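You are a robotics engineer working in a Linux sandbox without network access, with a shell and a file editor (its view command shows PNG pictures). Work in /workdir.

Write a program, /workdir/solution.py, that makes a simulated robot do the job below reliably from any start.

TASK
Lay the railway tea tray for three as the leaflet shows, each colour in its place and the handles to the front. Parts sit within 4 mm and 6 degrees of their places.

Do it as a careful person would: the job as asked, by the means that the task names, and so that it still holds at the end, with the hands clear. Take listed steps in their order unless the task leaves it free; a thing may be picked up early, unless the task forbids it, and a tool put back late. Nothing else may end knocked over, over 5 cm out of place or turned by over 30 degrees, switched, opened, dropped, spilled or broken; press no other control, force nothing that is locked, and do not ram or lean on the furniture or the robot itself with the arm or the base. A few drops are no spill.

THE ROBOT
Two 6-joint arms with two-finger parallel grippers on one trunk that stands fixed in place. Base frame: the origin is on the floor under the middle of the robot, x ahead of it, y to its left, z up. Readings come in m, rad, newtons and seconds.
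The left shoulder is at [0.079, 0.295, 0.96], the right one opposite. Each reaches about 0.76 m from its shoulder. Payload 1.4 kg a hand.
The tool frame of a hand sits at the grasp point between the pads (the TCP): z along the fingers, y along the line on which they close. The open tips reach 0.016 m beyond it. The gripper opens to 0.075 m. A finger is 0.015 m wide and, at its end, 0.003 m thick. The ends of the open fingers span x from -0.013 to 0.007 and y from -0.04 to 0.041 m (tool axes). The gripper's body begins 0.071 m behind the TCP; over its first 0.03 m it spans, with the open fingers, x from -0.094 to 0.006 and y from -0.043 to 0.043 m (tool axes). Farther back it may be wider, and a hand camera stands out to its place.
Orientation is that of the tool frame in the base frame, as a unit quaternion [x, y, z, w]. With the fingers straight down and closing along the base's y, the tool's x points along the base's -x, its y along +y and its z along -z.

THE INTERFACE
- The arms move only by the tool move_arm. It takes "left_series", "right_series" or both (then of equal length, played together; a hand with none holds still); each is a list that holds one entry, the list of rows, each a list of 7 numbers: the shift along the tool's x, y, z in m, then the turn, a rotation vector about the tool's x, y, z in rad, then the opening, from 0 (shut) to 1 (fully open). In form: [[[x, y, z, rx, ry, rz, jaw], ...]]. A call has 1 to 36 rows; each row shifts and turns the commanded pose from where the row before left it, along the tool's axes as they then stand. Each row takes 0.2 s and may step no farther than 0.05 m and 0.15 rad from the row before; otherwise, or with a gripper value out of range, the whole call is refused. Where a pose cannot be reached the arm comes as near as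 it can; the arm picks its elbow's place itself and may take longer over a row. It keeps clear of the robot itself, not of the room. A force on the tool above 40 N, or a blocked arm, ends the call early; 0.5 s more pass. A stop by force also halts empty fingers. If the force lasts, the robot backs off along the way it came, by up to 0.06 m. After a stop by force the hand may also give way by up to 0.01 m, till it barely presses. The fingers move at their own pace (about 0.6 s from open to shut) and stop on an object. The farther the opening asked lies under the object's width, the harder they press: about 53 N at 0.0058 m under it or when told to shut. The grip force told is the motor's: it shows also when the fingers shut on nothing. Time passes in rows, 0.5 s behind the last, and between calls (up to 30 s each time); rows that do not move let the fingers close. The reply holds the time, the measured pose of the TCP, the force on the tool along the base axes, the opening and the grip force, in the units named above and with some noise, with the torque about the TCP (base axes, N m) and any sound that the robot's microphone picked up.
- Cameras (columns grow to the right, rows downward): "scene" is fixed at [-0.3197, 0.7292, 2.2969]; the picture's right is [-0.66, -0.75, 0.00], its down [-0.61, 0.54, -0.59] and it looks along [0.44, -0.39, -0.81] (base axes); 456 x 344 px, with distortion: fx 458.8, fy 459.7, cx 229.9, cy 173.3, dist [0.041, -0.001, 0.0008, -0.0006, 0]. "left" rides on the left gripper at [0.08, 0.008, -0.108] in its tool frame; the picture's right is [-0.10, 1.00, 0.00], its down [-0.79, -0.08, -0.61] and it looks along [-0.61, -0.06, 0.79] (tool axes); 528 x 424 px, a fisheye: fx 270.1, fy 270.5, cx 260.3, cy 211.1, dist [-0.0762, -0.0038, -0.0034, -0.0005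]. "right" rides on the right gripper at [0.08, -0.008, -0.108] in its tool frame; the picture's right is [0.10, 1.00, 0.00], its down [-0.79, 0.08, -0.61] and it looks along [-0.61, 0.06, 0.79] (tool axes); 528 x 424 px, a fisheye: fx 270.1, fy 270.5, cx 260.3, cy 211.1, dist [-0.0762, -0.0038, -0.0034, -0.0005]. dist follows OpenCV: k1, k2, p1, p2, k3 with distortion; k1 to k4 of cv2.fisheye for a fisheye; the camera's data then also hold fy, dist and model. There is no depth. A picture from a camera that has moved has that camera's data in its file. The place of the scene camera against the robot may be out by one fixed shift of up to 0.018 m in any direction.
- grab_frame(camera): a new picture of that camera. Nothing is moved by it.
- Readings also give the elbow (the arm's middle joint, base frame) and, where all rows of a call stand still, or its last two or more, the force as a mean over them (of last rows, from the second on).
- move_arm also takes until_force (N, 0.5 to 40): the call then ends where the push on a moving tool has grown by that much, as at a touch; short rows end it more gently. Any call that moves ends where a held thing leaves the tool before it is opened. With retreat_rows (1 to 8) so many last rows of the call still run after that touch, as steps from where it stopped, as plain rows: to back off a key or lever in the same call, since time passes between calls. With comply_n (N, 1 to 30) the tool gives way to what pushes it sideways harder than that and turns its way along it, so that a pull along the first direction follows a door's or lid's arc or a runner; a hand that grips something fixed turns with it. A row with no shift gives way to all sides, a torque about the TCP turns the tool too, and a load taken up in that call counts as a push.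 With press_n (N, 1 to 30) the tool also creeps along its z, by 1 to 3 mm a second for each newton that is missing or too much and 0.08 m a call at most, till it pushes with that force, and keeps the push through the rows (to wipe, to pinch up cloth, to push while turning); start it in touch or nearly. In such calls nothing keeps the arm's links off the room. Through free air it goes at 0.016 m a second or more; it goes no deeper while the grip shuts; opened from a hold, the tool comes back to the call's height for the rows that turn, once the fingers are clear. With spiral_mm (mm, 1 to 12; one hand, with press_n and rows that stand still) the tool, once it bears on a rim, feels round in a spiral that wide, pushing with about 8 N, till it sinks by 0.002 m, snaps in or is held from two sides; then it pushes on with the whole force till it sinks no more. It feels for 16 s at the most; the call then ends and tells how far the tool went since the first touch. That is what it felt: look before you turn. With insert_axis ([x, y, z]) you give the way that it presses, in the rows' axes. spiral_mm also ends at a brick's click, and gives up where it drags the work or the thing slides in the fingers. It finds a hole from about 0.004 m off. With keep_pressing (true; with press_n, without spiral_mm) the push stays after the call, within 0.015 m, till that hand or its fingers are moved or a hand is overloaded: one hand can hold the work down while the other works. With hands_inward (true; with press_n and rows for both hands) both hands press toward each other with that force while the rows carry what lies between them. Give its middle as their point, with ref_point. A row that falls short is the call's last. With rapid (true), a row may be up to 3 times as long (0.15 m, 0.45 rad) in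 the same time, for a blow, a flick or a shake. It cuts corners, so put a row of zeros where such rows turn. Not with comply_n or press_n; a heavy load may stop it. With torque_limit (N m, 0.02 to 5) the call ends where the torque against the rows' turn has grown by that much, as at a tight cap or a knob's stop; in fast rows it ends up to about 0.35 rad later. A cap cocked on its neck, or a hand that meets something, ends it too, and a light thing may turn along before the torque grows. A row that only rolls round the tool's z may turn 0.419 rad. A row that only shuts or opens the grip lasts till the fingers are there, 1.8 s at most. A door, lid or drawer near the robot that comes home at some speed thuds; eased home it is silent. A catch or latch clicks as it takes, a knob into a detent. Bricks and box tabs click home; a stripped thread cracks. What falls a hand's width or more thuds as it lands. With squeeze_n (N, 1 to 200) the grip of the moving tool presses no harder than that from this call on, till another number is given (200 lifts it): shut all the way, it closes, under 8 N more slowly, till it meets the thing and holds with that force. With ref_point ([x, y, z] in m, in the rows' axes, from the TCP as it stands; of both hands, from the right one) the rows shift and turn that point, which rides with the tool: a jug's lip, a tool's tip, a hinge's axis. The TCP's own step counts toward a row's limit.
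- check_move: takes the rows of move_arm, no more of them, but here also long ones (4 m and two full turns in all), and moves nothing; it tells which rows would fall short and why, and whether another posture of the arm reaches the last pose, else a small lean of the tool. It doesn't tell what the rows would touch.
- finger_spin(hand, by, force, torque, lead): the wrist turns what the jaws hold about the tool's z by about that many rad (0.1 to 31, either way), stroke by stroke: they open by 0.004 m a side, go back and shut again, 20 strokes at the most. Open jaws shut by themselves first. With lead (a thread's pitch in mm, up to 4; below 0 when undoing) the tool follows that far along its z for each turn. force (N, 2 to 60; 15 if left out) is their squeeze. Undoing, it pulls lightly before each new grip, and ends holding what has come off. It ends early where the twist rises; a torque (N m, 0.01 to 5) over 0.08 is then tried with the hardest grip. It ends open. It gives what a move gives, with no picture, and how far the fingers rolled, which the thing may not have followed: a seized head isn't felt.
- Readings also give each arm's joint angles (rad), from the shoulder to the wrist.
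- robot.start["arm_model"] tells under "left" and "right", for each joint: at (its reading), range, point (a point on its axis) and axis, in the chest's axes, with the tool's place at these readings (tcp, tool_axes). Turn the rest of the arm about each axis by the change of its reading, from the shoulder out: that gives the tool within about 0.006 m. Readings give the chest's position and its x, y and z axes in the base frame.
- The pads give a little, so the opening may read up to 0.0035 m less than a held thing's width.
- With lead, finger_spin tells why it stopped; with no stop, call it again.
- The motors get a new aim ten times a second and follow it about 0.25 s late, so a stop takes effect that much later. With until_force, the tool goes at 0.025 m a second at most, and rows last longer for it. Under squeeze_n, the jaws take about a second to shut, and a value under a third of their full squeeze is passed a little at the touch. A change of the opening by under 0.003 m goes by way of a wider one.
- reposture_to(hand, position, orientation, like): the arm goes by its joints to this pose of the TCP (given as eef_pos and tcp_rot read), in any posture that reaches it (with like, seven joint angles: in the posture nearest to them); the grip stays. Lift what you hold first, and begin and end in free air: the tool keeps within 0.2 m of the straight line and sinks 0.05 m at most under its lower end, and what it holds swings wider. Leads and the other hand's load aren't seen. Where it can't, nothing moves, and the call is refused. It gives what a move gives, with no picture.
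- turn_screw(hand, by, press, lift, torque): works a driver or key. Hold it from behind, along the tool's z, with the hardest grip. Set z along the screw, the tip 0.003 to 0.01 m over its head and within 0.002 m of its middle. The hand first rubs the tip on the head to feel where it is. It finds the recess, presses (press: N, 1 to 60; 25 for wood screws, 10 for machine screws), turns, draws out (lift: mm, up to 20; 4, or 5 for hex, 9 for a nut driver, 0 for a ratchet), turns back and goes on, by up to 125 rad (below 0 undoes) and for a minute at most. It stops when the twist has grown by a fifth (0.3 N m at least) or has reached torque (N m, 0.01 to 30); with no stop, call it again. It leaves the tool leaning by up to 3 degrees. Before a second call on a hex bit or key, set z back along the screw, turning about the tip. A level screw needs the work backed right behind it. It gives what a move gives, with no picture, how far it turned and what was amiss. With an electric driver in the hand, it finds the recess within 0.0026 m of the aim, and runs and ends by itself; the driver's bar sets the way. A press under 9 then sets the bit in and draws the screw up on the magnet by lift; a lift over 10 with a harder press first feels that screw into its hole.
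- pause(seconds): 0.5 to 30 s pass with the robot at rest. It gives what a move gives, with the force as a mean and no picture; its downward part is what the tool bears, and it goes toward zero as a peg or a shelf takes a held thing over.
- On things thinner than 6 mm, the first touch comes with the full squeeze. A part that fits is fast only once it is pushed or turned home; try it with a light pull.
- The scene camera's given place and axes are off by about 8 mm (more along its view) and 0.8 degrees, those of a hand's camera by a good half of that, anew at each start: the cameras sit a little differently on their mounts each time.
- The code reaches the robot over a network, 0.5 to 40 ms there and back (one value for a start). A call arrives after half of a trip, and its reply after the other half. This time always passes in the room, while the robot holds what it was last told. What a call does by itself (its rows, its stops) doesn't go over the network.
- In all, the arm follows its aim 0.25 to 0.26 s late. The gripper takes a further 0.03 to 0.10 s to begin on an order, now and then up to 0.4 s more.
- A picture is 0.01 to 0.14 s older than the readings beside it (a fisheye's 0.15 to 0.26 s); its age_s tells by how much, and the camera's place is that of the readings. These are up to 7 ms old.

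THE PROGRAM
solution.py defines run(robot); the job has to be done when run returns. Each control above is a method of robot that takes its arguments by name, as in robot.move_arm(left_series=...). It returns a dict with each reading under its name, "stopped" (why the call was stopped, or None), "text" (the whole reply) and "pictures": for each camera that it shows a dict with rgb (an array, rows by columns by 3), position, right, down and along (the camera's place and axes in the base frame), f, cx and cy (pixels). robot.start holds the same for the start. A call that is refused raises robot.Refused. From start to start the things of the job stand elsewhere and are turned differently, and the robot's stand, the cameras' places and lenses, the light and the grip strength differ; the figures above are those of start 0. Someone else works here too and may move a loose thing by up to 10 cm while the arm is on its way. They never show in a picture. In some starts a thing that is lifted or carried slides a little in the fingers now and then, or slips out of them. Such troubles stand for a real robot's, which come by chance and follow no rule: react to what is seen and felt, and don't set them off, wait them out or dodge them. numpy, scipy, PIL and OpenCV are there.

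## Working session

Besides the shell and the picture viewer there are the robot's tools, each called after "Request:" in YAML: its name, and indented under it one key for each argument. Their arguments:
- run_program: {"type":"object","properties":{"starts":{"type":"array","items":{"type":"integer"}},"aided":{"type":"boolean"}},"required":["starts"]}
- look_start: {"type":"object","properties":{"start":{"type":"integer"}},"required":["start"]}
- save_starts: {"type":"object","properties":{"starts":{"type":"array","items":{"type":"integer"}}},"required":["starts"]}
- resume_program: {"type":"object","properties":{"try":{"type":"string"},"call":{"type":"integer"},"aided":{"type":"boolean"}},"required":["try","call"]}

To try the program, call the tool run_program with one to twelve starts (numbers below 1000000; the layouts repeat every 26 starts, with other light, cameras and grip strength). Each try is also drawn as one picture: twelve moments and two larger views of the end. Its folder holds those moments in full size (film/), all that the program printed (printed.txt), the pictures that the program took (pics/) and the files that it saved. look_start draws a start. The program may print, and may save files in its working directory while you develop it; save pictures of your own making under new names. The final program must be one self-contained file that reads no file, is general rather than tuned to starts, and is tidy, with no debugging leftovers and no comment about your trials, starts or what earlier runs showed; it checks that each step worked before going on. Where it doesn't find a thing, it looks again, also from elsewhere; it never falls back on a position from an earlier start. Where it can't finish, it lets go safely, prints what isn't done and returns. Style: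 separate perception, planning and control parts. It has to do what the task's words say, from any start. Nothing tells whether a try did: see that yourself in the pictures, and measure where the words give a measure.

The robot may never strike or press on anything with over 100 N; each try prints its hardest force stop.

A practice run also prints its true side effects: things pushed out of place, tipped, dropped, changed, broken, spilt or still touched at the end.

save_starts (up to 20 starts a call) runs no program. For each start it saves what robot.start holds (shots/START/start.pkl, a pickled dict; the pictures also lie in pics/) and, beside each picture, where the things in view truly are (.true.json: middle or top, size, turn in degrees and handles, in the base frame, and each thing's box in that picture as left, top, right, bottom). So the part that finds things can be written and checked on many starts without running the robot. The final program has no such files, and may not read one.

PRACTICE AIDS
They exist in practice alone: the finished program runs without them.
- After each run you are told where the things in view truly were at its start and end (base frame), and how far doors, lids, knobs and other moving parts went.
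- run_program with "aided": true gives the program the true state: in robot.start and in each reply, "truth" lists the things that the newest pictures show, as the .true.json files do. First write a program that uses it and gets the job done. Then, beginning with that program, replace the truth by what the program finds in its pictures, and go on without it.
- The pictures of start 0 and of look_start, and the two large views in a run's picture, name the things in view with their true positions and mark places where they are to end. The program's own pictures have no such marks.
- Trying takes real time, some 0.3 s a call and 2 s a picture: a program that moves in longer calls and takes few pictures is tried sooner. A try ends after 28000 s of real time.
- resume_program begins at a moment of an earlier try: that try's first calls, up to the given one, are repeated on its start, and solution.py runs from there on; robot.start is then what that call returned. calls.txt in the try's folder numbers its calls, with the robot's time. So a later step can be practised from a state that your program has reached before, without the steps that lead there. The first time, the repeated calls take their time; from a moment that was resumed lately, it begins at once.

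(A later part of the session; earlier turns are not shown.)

Request:
run_program:
  starts: [2092,2093,2094,2095,2096,2097,2098,2099,2100,2101,2102,2103]

```text
start 2092: the program ran to its end; ended at 761 s after 553 calls; force stops 0; side effects: none; picture: runs/034_start2092/film.png
truly, at the start (base frame, m): silver glass holder middle [0.294, -0.27, 0.768], turned -6.0 degrees; tea glass middle [0.317, 0.335, 0.786], turned -42.0 degrees; green tea infuser middle [0.606, 0.204, 0.773], turned 172.0 degrees; brass glass holder middle [0.304, -0.013, 0.768], turned -87.0 degrees; tea glass middle [0.374, 0.442, 0.786], turned 47.0 degrees; black tea infuser middle [0.52, -0.367, 0.773], turned 85.0 degrees; copper glass holder middle [0.414, -0.295, 0.768], turned -33.0 degrees; tea glass middle [0.519, -0.266, 0.786], turned -132.0 degrees; red tea infuser middle [0.503, 0.246, 0.773], turned 35.0 degrees; sugar pot middle [0.374, -0.397, 0.766], turned 172.0 degrees; sugar pot lid middle [0.668, 0.405, 0.756], turned -112.0 degrees; well tray middle [0.47, -0.05, 0.753], turned -90.0 degrees
truly, at the end (base frame, m): silver glass holder middle [0.43, 0.042, 0.778], turned -90.0 degrees; tea glass middle [0.443, -0.142, 0.805], turned -161.0 degrees; green tea infuser middle [0.443, 0.042, 0.828], turned 131.0 degrees; brass glass holder middle [0.43, -0.05, 0.778], turned -90.0 degrees; tea glass middle [0.444, 0.043, 0.805], turned -23.0 degrees; black tea infuser middle [0.444, -0.049, 0.828], turned 135.0 degrees; copper glass holder middle [0.429, -0.142, 0.778], turned -91.0 degrees; tea glass middle [0.444, -0.048, 0.805], turned -116.0 degrees; red tea infuser middle [0.444, -0.142, 0.828], turned -15.0 degrees; sugar pot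 middle [0.522, -0.096, 0.776], turned -178.0 degrees; sugar pot lid middle [0.523, -0.096, 0.81], turned -161.0 degrees
The tray is laid.

start 2093: the program ran to its end; ended at 801 s after 573 calls; force stops 0; side effects: none; picture: runs/034_start2093/film.png
truly, at the start (base frame, m): silver glass holder middle [0.558, -0.445, 0.768], turned 77.0 degrees; tea glass middle [0.416, 0.382, 0.786], turned -100.0 degrees; green tea infuser middle [0.399, 0.268, 0.773], turned -71.0 degrees; brass glass holder middle [0.508, 0.258, 0.768], turned 93.0 degrees; tea glass middle [0.663, 0.261, 0.786], turned -104.0 degrees; black tea infuser middle [0.412, -0.177, 0.773], turned -27.0 degrees; copper glass holder middle [0.31, -0.056, 0.768], turned 180.0 degrees; tea glass middle [0.308, -0.219, 0.786], turned -112.0 degrees; red tea infuser middle [0.305, 0.117, 0.773], turned 72.0 degrees; sugar pot middle [0.593, -0.317, 0.766], turned -20.0 degrees; sugar pot lid middle [0.554, 0.388, 0.756], turned 64.0 degrees; well tray middle [0.47, 0.05, 0.753], turned -90.0 degrees; leaflet middle [0.686, -0.035, 0.873], turned -88.0 degrees
truly, at the end (base frame, m): silver glass holder middle [0.43, 0.143, 0.778], turned -90.0 degrees; tea glass middle [0.444, 0.142, 0.805], turned -150.0 degrees; green tea infuser middle [0.443, 0.143, 0.828], turned -101.0 degrees; brass glass holder middle [0.43, 0.051, 0.778], turned -90.0 degrees; tea glass middle [0.444, -0.042, 0.805], turned -144.0 degrees; black tea infuser middle [0.444, 0.052, 0.828], turned 3.0 degrees; copper glass holder middle [0.43, -0.042, 0.778], turned -90.0 degrees; tea glass middle [0.445, 0.052, 0.805], turned -142.0 degrees; red tea infuser middle [0.444, -0.041, 0.828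], turned 62.0 degrees; sugar pot middle [0.523, 0.004, 0.776], turned -19.0 degrees; sugar pot lid middle [0.524, 0.003, 0.81], turned -7.0 degrees
The tray is laid.

start 2094: the program ran to its end; ended at 741 s after 543 calls; force stops 0; side effects: none; picture: runs/034_start2094/film.png
truly, at the start (base frame, m): silver glass holder middle [0.373, -0.297, 0.768], turned -21.0 degrees; tea glass middle [0.57, 0.199, 0.786], turned -17.0 degrees; green tea infuser middle [0.404, 0.16, 0.773], turned -136.0 degrees; brass glass holder middle [0.516, 0.3, 0.768], turned 15.0 degrees; tea glass middle [0.671, 0.201, 0.786], turned -39.0 degrees; black tea infuser middle [0.589, -0.252, 0.773], turned 107.0 degrees; copper glass holder middle [0.367, -0.158, 0.768], turned -166.0 degrees; tea glass middle [0.38, -0.488, 0.786], turned 88.0 degrees; red tea infuser middle [0.466, 0.422, 0.773], turned 17.0 degrees; sugar pot middle [0.586, -0.365, 0.766], turned 42.0 degrees; sugar pot lid middle [0.374, 0.274, 0.756], turned -135.0 degrees; well tray middle [0.52, -0.05, 0.753], turned -90.0 degrees
truly, at the end (base frame, m): silver glass holder middle [0.48, 0.043, 0.778], turned -90.0 degrees; tea glass middle [0.495, 0.043, 0.805], turned -47.0 degrees; green tea infuser middle [0.494, 0.042, 0.828], turned -155.0 degrees; brass glass holder middle [0.48, -0.05, 0.778], turned -90.0 degrees; tea glass middle [0.494, -0.142, 0.805], turned -89.0 degrees; black tea infuser middle [0.494, -0.049, 0.828], turned 137.0 degrees; copper glass holder middle [0.48, -0.142, 0.778], turned -90.0 degrees; tea glass middle [0.494, -0.05, 0.805], turned 148.0 degrees; red tea infuser middle [0.493, -0.142, 0.828], turned -53.0 degrees; sugar pot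 middle [0.573, -0.095, 0.776], turned 63.0 degrees; sugar pot lid middle [0.572, -0.094, 0.81], turned 174.0 degrees
The tray is laid.

start 2095: the program ran to its end; ended at 703 s after 502 calls; force stops 0; side effects: none; picture: runs/034_start2095/film.png
truly, at the start (base frame, m): silver glass holder middle [0.487, -0.236, 0.768], turned -2.0 degrees; tea glass middle [0.639, 0.322, 0.786], turned 107.0 degrees; green tea infuser middle [0.348, 0.345, 0.773], turned -97.0 degrees; brass glass holder middle [0.323, 0.241, 0.768], turned -163.0 degrees; tea glass middle [0.574, 0.218, 0.786], turned -88.0 degrees; black tea infuser middle [0.595, -0.29, 0.773], turned 160.0 degrees; copper glass holder middle [0.497, -0.384, 0.768], turned -83.0 degrees; tea glass middle [0.278, -0.296, 0.786], turned -58.0 degrees; red tea infuser middle [0.453, 0.245, 0.773], turned 58.0 degrees; sugar pot middle [0.317, -0.481, 0.766], turned -143.0 degrees; sugar pot lid middle [0.452, 0.438, 0.756], turned 101.0 degrees; well tray middle [0.42, 0.0, 0.753], turned -90.0 degrees
truly, at the end (base frame, m): silver glass holder middle [0.38, 0.092, 0.778], turned -90.0 degrees; tea glass middle [0.394, -0.093, 0.805], turned 38.0 degrees; green tea infuser middle [0.394, 0.09, 0.828], turned -157.0 degrees; brass glass holder middle [0.38, 0.0, 0.778], turned -90.0 degrees; tea glass middle [0.395, 0.091, 0.805], turned -118.0 degrees; black tea infuser middle [0.394, 0.001, 0.828], turned -149.0 degrees; copper glass holder middle [0.38, -0.092, 0.778], turned -90.0 degrees; tea glass middle [0.393, 0.0, 0.805], turned 12.0 degrees; red tea infuser middle [0.394, -0.093, 0.828], turned 9.0 degrees; sugar pot middle [0.472, -0.047, 0.776], turned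 -63.0 degrees; sugar pot lid middle [0.473, -0.048, 0.81], turned 52.0 degrees
Setback: the glass is no longer where it was.
The tray is laid.

start 2096: the program ran to its end; ended at 810 s after 592 calls; force stops 0; side effects: none; picture: runs/034_start2096/film.png
truly, at the start (base frame, m): silver glass holder middle [0.597, -0.56, 0.768], turned 52.0 degrees; tea glass middle [0.421, 0.069, 0.786], turned 176.0 degrees; green tea infuser middle [0.32, 0.351, 0.773], turned -155.0 degrees; brass glass holder middle [0.323, 0.094, 0.768], turned -65.0 degrees; tea glass middle [0.642, 0.324, 0.786], turned 84.0 degrees; black tea infuser middle [0.412, -0.406, 0.773], turned 4.0 degrees; copper glass holder middle [0.361, -0.562, 0.768], turned -20.0 degrees; tea glass middle [0.565, -0.36, 0.786], turned 169.0 degrees; red tea infuser middle [0.597, 0.147, 0.773], turned -1.0 degrees; sugar pot middle [0.46, -0.511, 0.766], turned -177.0 degrees; sugar pot lid middle [0.32, 0.234, 0.756], turned 31.0 degrees; well tray middle [0.47, -0.15, 0.753], turned -90.0 degrees
truly, at the end (base frame, m): silver glass holder middle [0.43, -0.058, 0.778], turned -90.0 degrees; tea glass middle [0.444, -0.15, 0.805], turned 155.0 degrees; green tea infuser middle [0.443, -0.059, 0.828], turned 105.0 degrees; brass glass holder middle [0.43, -0.15, 0.778], turned -90.0 degrees; tea glass middle [0.445, -0.241, 0.805], turned 13.0 degrees; black tea infuser middle [0.444, -0.15, 0.828], turned 64.0 degrees; copper glass holder middle [0.43, -0.242, 0.778], turned -90.0 degrees; tea glass middle [0.444, -0.058, 0.805], turned -142.0 degrees; red tea infuser middle [0.444, -0.242, 0.828], turned -63.0 degrees; sugar pot lid middle [0.522, -0.196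, 0.81], turned -19.0 degrees
The tray is laid.

start 2097: the program ran to its end; ended at 894 s after 647 calls; force stops 0; side effects: none; picture: runs/034_start2097/film.png
truly, at the start (base frame, m): silver glass holder middle [0.451, -0.323, 0.768], turned 91.0 degrees; tea glass middle [0.563, 0.118, 0.786], turned 174.0 degrees; green tea infuser middle [0.304, 0.187, 0.773], turned -179.0 degrees; brass glass holder middle [0.566, 0.342, 0.768], turned 162.0 degrees; tea glass middle [0.399, 0.152, 0.786], turned -41.0 degrees; black tea infuser middle [0.677, -0.372, 0.773], turned 11.0 degrees; copper glass holder middle [0.333, -0.312, 0.768], turned -126.0 degrees; tea glass middle [0.494, -0.416, 0.786], turned 52.0 degrees; red tea infuser middle [0.393, 0.265, 0.773], turned -7.0 degrees; sugar pot middle [0.453, -0.525, 0.766], turned -109.0 degrees; sugar pot lid middle [0.399, 0.355, 0.756], turned 89.0 degrees; well tray middle [0.47, -0.1, 0.753], turned -90.0 degrees
truly, at the end (base frame, m): silver glass holder middle [0.43, -0.007, 0.778], turned -90.0 degrees; tea glass middle [0.445, -0.192, 0.805], turned 133.0 degrees; green tea infuser middle [0.444, -0.008, 0.828], turned -179.0 degrees; brass glass holder middle [0.43, -0.1, 0.778], turned -90.0 degrees; tea glass middle [0.444, -0.008, 0.805], turned -50.0 degrees; black tea infuser middle [0.443, -0.099, 0.828], turned 82.0 degrees; copper glass holder middle [0.429, -0.192, 0.778], turned -90.0 degrees; tea glass middle [0.444, -0.099, 0.805], turned 102.0 degrees; red tea infuser middle [0.444, -0.192, 0.828], turned -77.0 degrees; sugar pot middle [0.522, -0.147, 0.776], turned -65.0 degrees; sugar pot lid middle [0.522, -0.146, 0.81], turned 79.0 degrees
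Setback: stopped in row 8 (right hand): the held thing left the tool.
The tray is laid.

start 2098: the program ran to its end; ended at 861 s after 612 calls; force stops 0; side effects: none; picture: runs/034_start2098/film.png
truly, at the start (base frame, m): silver glass holder middle [0.581, -0.463, 0.768], turned 0.0 degrees; tea glass middle [0.58, 0.204, 0.786], turned -172.0 degrees; green tea infuser middle [0.5, 0.421, 0.773], turned 36.0 degrees; brass glass holder middle [0.324, 0.071, 0.768], turned 152.0 degrees; tea glass middle [0.578, 0.309, 0.786], turned 97.0 degrees; black tea infuser middle [0.52, -0.229, 0.773], turned 68.0 degrees; copper glass holder middle [0.398, -0.26, 0.768], turned 60.0 degrees; tea glass middle [0.652, -0.245, 0.786], turned 162.0 degrees; red tea infuser middle [0.471, 0.254, 0.773], turned 146.0 degrees; sugar pot middle [0.452, -0.431, 0.766], turned 63.0 degrees; sugar pot lid middle [0.598, 0.411, 0.756], turned -64.0 degrees
truly, at the end (base frame, m): silver glass holder middle [0.48, 0.091, 0.778], turned -90.0 degrees; tea glass middle [0.495, 0.0, 0.805], turned 138.0 degrees; green tea infuser middle [0.495, 0.091, 0.828], turned -24.0 degrees; brass glass holder middle [0.48, -0.001, 0.778], turned -90.0 degrees; tea glass middle [0.495, 0.092, 0.805], turned 77.0 degrees; black tea infuser middle [0.494, 0.001, 0.828], turned 98.0 degrees; copper glass holder middle [0.48, -0.092, 0.778], turned -90.0 degrees; tea glass middle [0.494, -0.093, 0.805], turned -158.0 degrees; red tea infuser middle [0.495, -0.092, 0.828], turned 99.0 degrees; sugar pot middle [0.573, -0.045, 0.776], turned 113.0 degrees; sugar pot lid middle [0.571, -0.045, 0.81], turned -62.0 degrees
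Setback: a pose is out of the left arm's reach.
Setback: the fingers did not close on the lid.
The tray is laid.

start 2099: the program ran to its end; ended at 1060 s after 744 calls; force stops 0; side effects: none; picture: runs/034_start2099/film.png
truly, at the start (base frame, m): silver glass holder middle [0.365, -0.338, 0.768], turned 2.0 degrees; tea glass middle [0.587, 0.164, 0.786], turned -84.0 degrees; green tea infuser middle [0.721, 0.205, 0.773], turned -164.0 degrees; brass glass holder middle [0.564, 0.333, 0.768], turned -158.0 degrees; tea glass middle [0.447, 0.236, 0.786], turned -68.0 degrees; black tea infuser middle [0.462, -0.621, 0.773], turned -141.0 degrees; copper glass holder middle [0.414, -0.471, 0.768], turned -84.0 degrees; tea glass middle [0.56, -0.362, 0.786], turned 76.0 degrees; red tea infuser middle [0.363, 0.063, 0.773], turned -118.0 degrees; sugar pot middle [0.565, -0.475, 0.766], turned 131.0 degrees; sugar pot lid middle [0.394, 0.357, 0.756], turned 129.0 degrees
truly, at the end (base frame, m): silver glass holder middle [0.48, -0.008, 0.778], turned -90.0 degrees; tea glass middle [0.495, -0.191, 0.805], turned -119.0 degrees; green tea infuser middle [0.494, -0.009, 0.828], turned 155.0 degrees; brass glass holder middle [0.48, -0.099, 0.778], turned -90.0 degrees; tea glass middle [0.494, -0.009, 0.805], turned -98.0 degrees; black tea infuser middle [0.493, -0.099, 0.828], turned -61.0 degrees; copper glass holder middle [0.48, -0.192, 0.778], turned -89.0 degrees; tea glass middle [0.494, -0.099, 0.805], turned 116.0 degrees; red tea infuser middle [0.494, -0.191, 0.828], turned -128.0 degrees; sugar pot middle [0.572, -0.147, 0.776], turned 151.0 degrees; sugar pot lid middle [0.572, -0.148, 0.81], turned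 38.0 degrees
Setback: a pose is out of the left arm's reach.
Setback: stopped in row 10 (left hand): the held thing left the tool.
Setback: the brass holder is no longer where it was.
Setback: the brass holder is turned otherwise than expected.
The tray is laid.

start 2100: the program ran to its end; ended at 1000 s after 724 calls; force stops 0; side effects: none; picture: runs/034_start2100/film.png
truly, at the start (base frame, m): silver glass holder middle [0.529, -0.348, 0.768], turned 87.0 degrees; tea glass middle [0.397, -0.055, 0.786], turned -128.0 degrees; green tea infuser middle [0.485, 0.453, 0.773], turned -37.0 degrees; brass glass holder middle [0.423, 0.177, 0.768], turned -160.0 degrees; tea glass middle [0.745, 0.305, 0.786], turned -43.0 degrees; black tea infuser middle [0.689, -0.459, 0.773], turned 149.0 degrees; copper glass holder middle [0.488, -0.478, 0.768], turned -112.0 degrees; tea glass middle [0.792, -0.287, 0.786], turned -46.0 degrees; red tea infuser middle [0.522, 0.151, 0.773], turned -161.0 degrees; sugar pot middle [0.51, -0.575, 0.766], turned 171.0 degrees; sugar pot lid middle [0.482, 0.318, 0.756], turned 84.0 degrees; well tray middle [0.57, -0.05, 0.753], turned -90.0 degrees
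truly, at the end (base frame, m): silver glass holder middle [0.53, 0.042, 0.778], turned -90.0 degrees; tea glass middle [0.544, 0.041, 0.805], turned -108.0 degrees; green tea infuser middle [0.544, 0.042, 0.828], turned -98.0 degrees; brass glass holder middle [0.53, -0.05, 0.778], turned -90.0 degrees; tea glass middle [0.546, -0.049, 0.805], turned -92.0 degrees; black tea infuser middle [0.545, -0.049, 0.828], turned -152.0 degrees; copper glass holder middle [0.53, -0.142, 0.778], turned -90.0 degrees; tea glass middle [0.544, -0.142, 0.805], turned 24.0 degrees; red tea infuser middle [0.543, -0.142, 0.828], turned -173.0 degrees; sugar pot middle [0.621, -0.095, 0.776], turned -129.0 degrees; sugar pot lid middle [0.622, -0.095, 0.81], turned 15.0 degrees
The tray is laid.

start 2101: the program ran to its end; ended at 856 s after 615 calls; force stops 0; side effects: none; picture: runs/034_start2101/film.png
truly, at the start (base frame, m): silver glass holder middle [0.546, -0.417, 0.768], turned 11.0 degrees; tea glass middle [0.531, 0.254, 0.786], turned -72.0 degrees; green tea infuser middle [0.362, 0.109, 0.773], turned 150.0 degrees; brass glass holder middle [0.401, 0.271, 0.768], turned -165.0 degrees; tea glass middle [0.504, 0.344, 0.786], turned -114.0 degrees; black tea infuser middle [0.71, -0.327, 0.773], turned 106.0 degrees; copper glass holder middle [0.573, -0.276, 0.768], turned 11.0 degrees; tea glass middle [0.355, -0.087, 0.786], turned -158.0 degrees; red tea infuser middle [0.575, 0.172, 0.773], turned -94.0 degrees; sugar pot middle [0.426, -0.425, 0.766], turned -138.0 degrees; sugar pot lid middle [0.396, 0.423, 0.756], turned -50.0 degrees; well tray middle [0.52, -0.05, 0.753], turned -90.0 degrees
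truly, at the end (base frame, m): silver glass holder middle [0.48, 0.043, 0.778], turned -90.0 degrees; tea glass middle [0.495, -0.143, 0.805], turned -93.0 degrees; green tea infuser middle [0.494, 0.042, 0.828], turned 130.0 degrees; brass glass holder middle [0.479, -0.05, 0.778], turned -90.0 degrees; tea glass middle [0.494, -0.049, 0.805], turned -144.0 degrees; black tea infuser middle [0.495, -0.049, 0.828], turned 165.0 degrees; copper glass holder middle [0.48, -0.142, 0.778], turned -90.0 degrees; tea glass middle [0.495, 0.042, 0.805], turned -148.0 degrees; red tea infuser middle [0.495, -0.143, 0.828], turned -144.0 degrees; sugar pot middle [0.573, -0.096, 0.776], turned -98.0 degrees; sugar pot lid middle [0.574, -0.098, 0.81], turned -109.0 degrees
The tray is laid.

start 2102: the program ran to its end; ended at 791 s after 584 calls; force stops 0; side effects: none; picture: runs/034_start2102/film.png
truly, at the start (base frame, m): silver glass holder middle [0.51, -0.542, 0.768], turned -157.0 degrees; tea glass middle [0.444, 0.158, 0.786], turned -2.0 degrees; green tea infuser middle [0.464, 0.081, 0.773], turned -93.0 degrees; brass glass holder middle [0.331, 0.132, 0.768], turned -34.0 degrees; tea glass middle [0.369, 0.294, 0.786], turned -120.0 degrees; black tea infuser middle [0.623, -0.394, 0.773], turned -97.0 degrees; copper glass holder middle [0.419, -0.688, 0.768], turned -4.0 degrees; tea glass middle [0.642, -0.519, 0.786], turned 78.0 degrees; red tea infuser middle [0.618, 0.257, 0.773], turned -90.0 degrees; sugar pot middle [0.49, -0.357, 0.766], turned 89.0 degrees; sugar pot lid middle [0.356, -0.071, 0.756], turned 111.0 degrees
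truly, at the end (base frame, m): silver glass holder middle [0.48, -0.057, 0.778], turned -90.0 degrees; tea glass middle [0.494, -0.15, 0.805], turned -32.0 degrees; green tea infuser middle [0.494, -0.058, 0.828], turned -123.0 degrees; brass glass holder middle [0.479, -0.149, 0.778], turned -90.0 degrees; tea glass middle [0.494, -0.059, 0.805], turned -160.0 degrees; black tea infuser middle [0.493, -0.15, 0.828], turned -47.0 degrees; copper glass holder middle [0.479, -0.242, 0.778], turned -90.0 degrees; tea glass middle [0.493, -0.242, 0.805], turned 148.0 degrees; red tea infuser middle [0.493, -0.242, 0.828], turned -140.0 degrees; sugar pot middle [0.572, -0.195, 0.776], turned 139.0 degrees; sugar pot lid middle [0.573, -0.194, 0.81], turned 81.0 degrees
Setback: the green infuser is no longer where it was.
The tray is laid.

start 2103: the program ran to its end; ended at 762 s after 537 calls; force stops 0; side effects: none; picture: runs/034_start2103/film.png
truly, at the start (base frame, m): silver glass holder middle [0.414, -0.249, 0.768], turned 104.0 degrees; tea glass middle [0.301, 0.038, 0.786], turned -22.0 degrees; green tea infuser middle [0.594, 0.22, 0.773], turned 14.0 degrees; brass glass holder middle [0.488, 0.231, 0.768], turned -88.0 degrees; tea glass middle [0.374, 0.292, 0.786], turned -82.0 degrees; black tea infuser middle [0.664, -0.46, 0.773], turned 161.0 degrees; copper glass holder middle [0.301, -0.256, 0.768], turned 88.0 degrees; tea glass middle [0.523, -0.305, 0.786], turned 139.0 degrees; red tea infuser middle [0.624, 0.318, 0.773], turned -123.0 degrees; sugar pot middle [0.551, -0.211, 0.766], turned 95.0 degrees; sugar pot lid middle [0.35, 0.394, 0.756], turned 176.0 degrees; well tray middle [0.47, 0.0, 0.753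], turned -90.0 degrees
truly, at the end (base frame, m): silver glass holder middle [0.43, 0.093, 0.778], turned -90.0 degrees; tea glass middle [0.444, 0.0, 0.805], turned -32.0 degrees; green tea infuser middle [0.445, 0.093, 0.828], turned -37.0 degrees; brass glass holder middle [0.43, -0.001, 0.778], turned -90.0 degrees; tea glass middle [0.444, 0.092, 0.805], turned -122.0 degrees; black tea infuser middle [0.443, 0.001, 0.828], turned -139.0 degrees; copper glass holder middle [0.429, -0.091, 0.778], turned -90.0 degrees; tea glass middle [0.444, -0.092, 0.805], turned -172.0 degrees; red tea infuser middle [0.444, -0.092, 0.828], turned 177.0 degrees; sugar pot middle [0.521, -0.045, 0.776], turned 176.0 degrees; sugar pot lid middle [0.522, -0.046, 0.81], turned 146.0 degrees
The tray is laid.
```

Request:
run_program:
  starts: [2104,2105]

```text
start 2104: the program ran to its end; ended at 893 s after 637 calls; force stops 0; side effects: none; picture: runs/035_start2104/film.png
truly, at the start (base frame, m): silver glass holder middle [0.353, -0.154, 0.768], turned 70.0 degrees; tea glass middle [0.413, 0.501, 0.786], turned 23.0 degrees; green tea infuser middle [0.58, 0.261, 0.773], turned -73.0 degrees; brass glass holder middle [0.485, 0.212, 0.768], turned -164.0 degrees; tea glass middle [0.474, 0.322, 0.786], turned -58.0 degrees; black tea infuser middle [0.528, -0.521, 0.773], turned 180.0 degrees; copper glass holder middle [0.412, -0.455, 0.768], turned -85.0 degrees; tea glass middle [0.653, -0.196, 0.786], turned -104.0 degrees; red tea infuser middle [0.369, 0.301, 0.773], turned 100.0 degrees; sugar pot middle [0.418, -0.251, 0.766], turned -155.0 degrees; sugar pot lid middle [0.583, 0.387, 0.756], turned -161.0 degrees
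truly, at the end (base frame, m): silver glass holder middle [0.48, 0.092, 0.778], turned -90.0 degrees; tea glass middle [0.494, 0.092, 0.805], turned -36.0 degrees; green tea infuser middle [0.494, 0.092, 0.828], turned -113.0 degrees; brass glass holder middle [0.478, 0.0, 0.778], turned -90.0 degrees; tea glass middle [0.494, 0.0, 0.805], turned -117.0 degrees; black tea infuser middle [0.493, 0.0, 0.828], turned -109.0 degrees; copper glass holder middle [0.48, -0.092, 0.778], turned -90.0 degrees; tea glass middle [0.494, -0.091, 0.805], turned -74.0 degrees; red tea infuser middle [0.494, -0.091, 0.828], turned -28.0 degrees; sugar pot middle [0.573, -0.045, 0.776], turned -135.0 degrees; sugar pot lid middle [0.573, -0.044, 0.81], turned 169.0 degrees
Setback: the glass is no longer where it was.
Setback: stopped in row 10 (left hand): the held thing left the tool.
The tray is laid.

start 2105: the program ran to its end; ended at 732 s after 541 calls; force stops 0; side effects: none; picture: runs/035_start2105/film.png
truly, at the start (base frame, m): silver glass holder middle [0.307, -0.33, 0.768], turned -174.0 degrees; tea glass middle [0.315, -0.062, 0.786], turned 5.0 degrees; green tea infuser middle [0.579, 0.079, 0.773], turned -89.0 degrees; brass glass holder middle [0.311, -0.161, 0.768], turned 164.0 degrees; tea glass middle [0.414, 0.211, 0.786], turned -120.0 degrees; black tea infuser middle [0.529, -0.386, 0.773], turned 118.0 degrees; copper glass holder middle [0.338, -0.49, 0.768], turned -108.0 degrees; tea glass middle [0.366, -0.634, 0.786], turned -5.0 degrees; red tea infuser middle [0.412, 0.099, 0.773], turned 141.0 degrees; sugar pot middle [0.649, -0.588, 0.766], turned -168.0 degrees; sugar pot lid middle [0.577, 0.228, 0.756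], turned -69.0 degrees
truly, at the end (base frame, m): silver glass holder middle [0.43, -0.058, 0.778], turned -90.0 degrees; tea glass middle [0.444, -0.058, 0.805], turned 6.0 degrees; green tea infuser middle [0.444, -0.059, 0.828], turned -109.0 degrees; brass glass holder middle [0.429, -0.149, 0.778], turned -90.0 degrees; tea glass middle [0.444, -0.242, 0.805], turned -120.0 degrees; black tea infuser middle [0.443, -0.15, 0.828], turned 168.0 degrees; copper glass holder middle [0.429, -0.242, 0.778], turned -90.0 degrees; tea glass middle [0.443, -0.149, 0.805], turned 75.0 degrees; red tea infuser middle [0.443, -0.241, 0.828], turned 131.0 degrees; sugar pot middle [0.522, -0.195, 0.776], turned -127.0 degrees; sugar pot lid middle [0.523, -0.196, 0.81], turned -111.0 degrees
Setback: the lid is no longer where it was.
The tray is laid.
```

```bash
cd /workdir; cmp solution.py /tmp/release_2.py && cmp solution.py runs/035_start2105/solution.py && echo same; grep -H Setback runs/03[345]_*/printed.txt | sed -E 's/.*start([0-9]+).printed.txt:Setback: /\1 /; s/stopped in row.*: //' | sort -k2 | cut -c1-70; python - <<'E'
import glob,os
from PIL import Image, ImageDraw
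def pics(d): return sorted((f for f in glob.glob(d+'/pics/*.png') if '/000_' not in f),key=lambda f:int(os.path.basename(f).split('_')[0]))
sel=pics('runs/034_start2096')[-4:]+pics('runs/034_start2098')[33:45]
W=Image.new('RGB',(528*4,424*4))
for i,f in enumerate(sel):
    im=Image.open(f).convert('RGB').rotate(180);ImageDraw.Draw(im).text((5,5),f[9:],fill='yellow',font_size=20);W.paste(im,(528*(i%4),424*(i//4)))
W.resize((1400,1124)).save('/tmp/m.png')
E
```

```text
same
2098 a pose is out of the left arm's reach.
2099 a pose is out of the left arm's reach.
2082 the brass holder is no longer where it was.
2099 the brass holder is no longer where it was.
2099 the brass holder is turned otherwise than expected.
2098 the fingers did not close on the lid.
2083 the glass is no longer where it was.
2095 the glass is no longer where it was.
2104 the glass is no longer where it was.
2102 the green infuser is no longer where it was.
2080 the held thing left the tool.
2081 the held thing left the tool.
2089 the held thing left the tool.
2089 the held thing left the tool.
2089 the held thing left the tool.
2097 the held thing left the tool.
2099 the held thing left the tool.
2104 the held thing left the tool.
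2084 the left arm fell short.
2084 the left arm fell short.
2087 the lid is no longer where it was.
2105 the lid is no longer where it was.
2084 the silver holder is no longer where it was.
```

View /tmp/m.png

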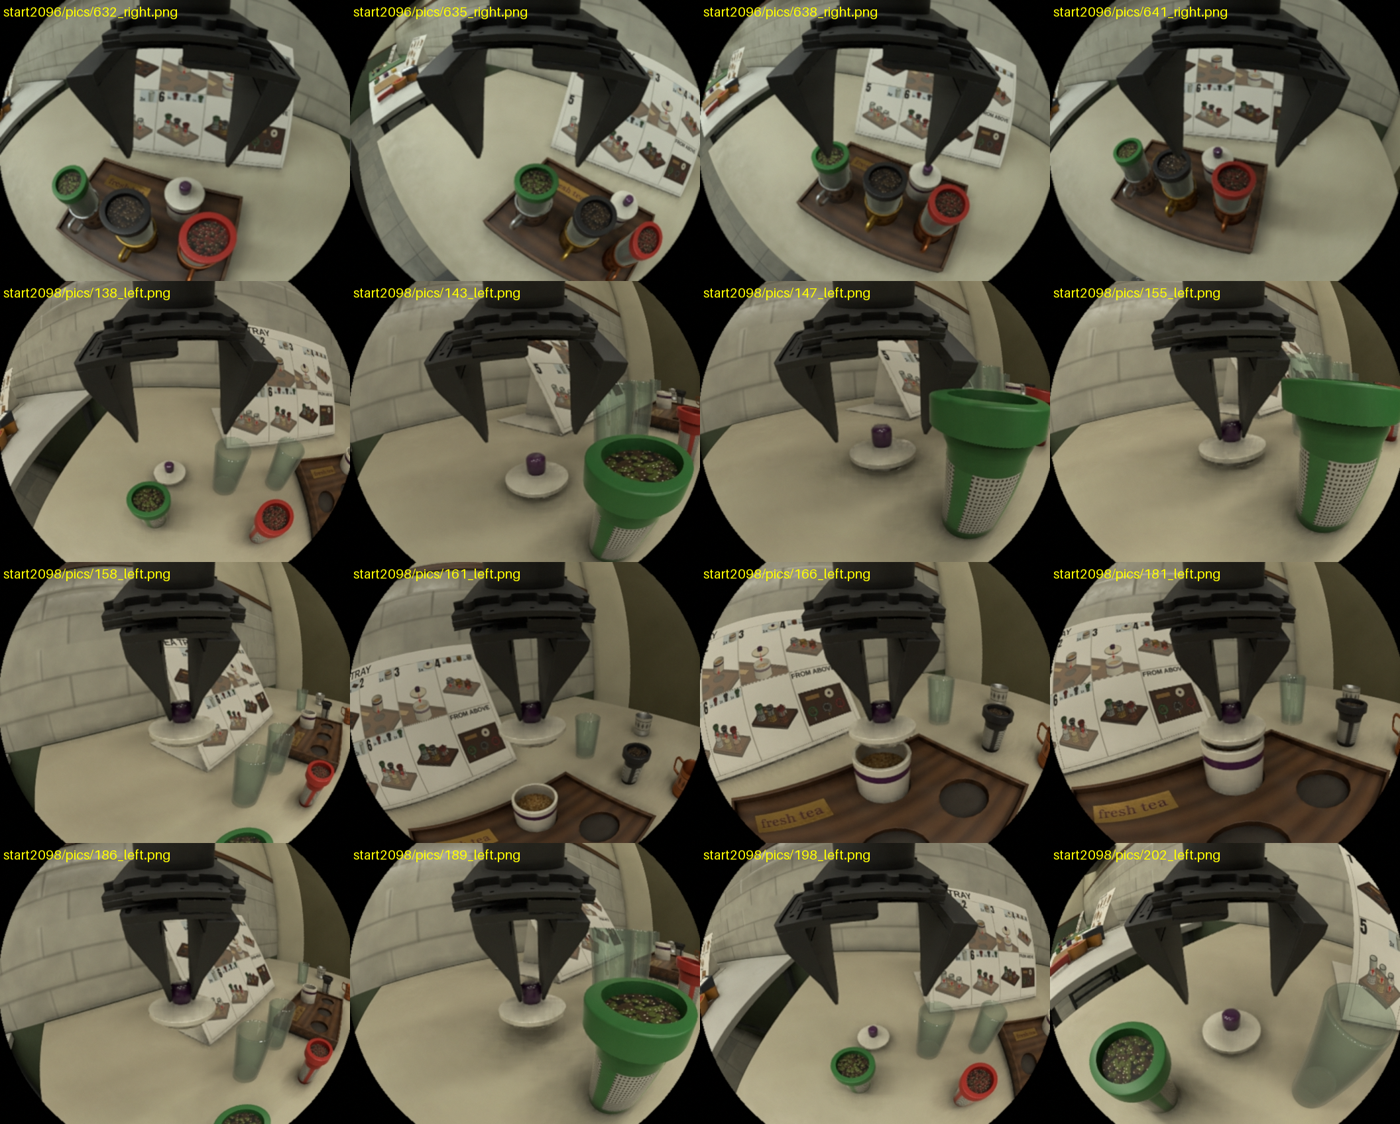

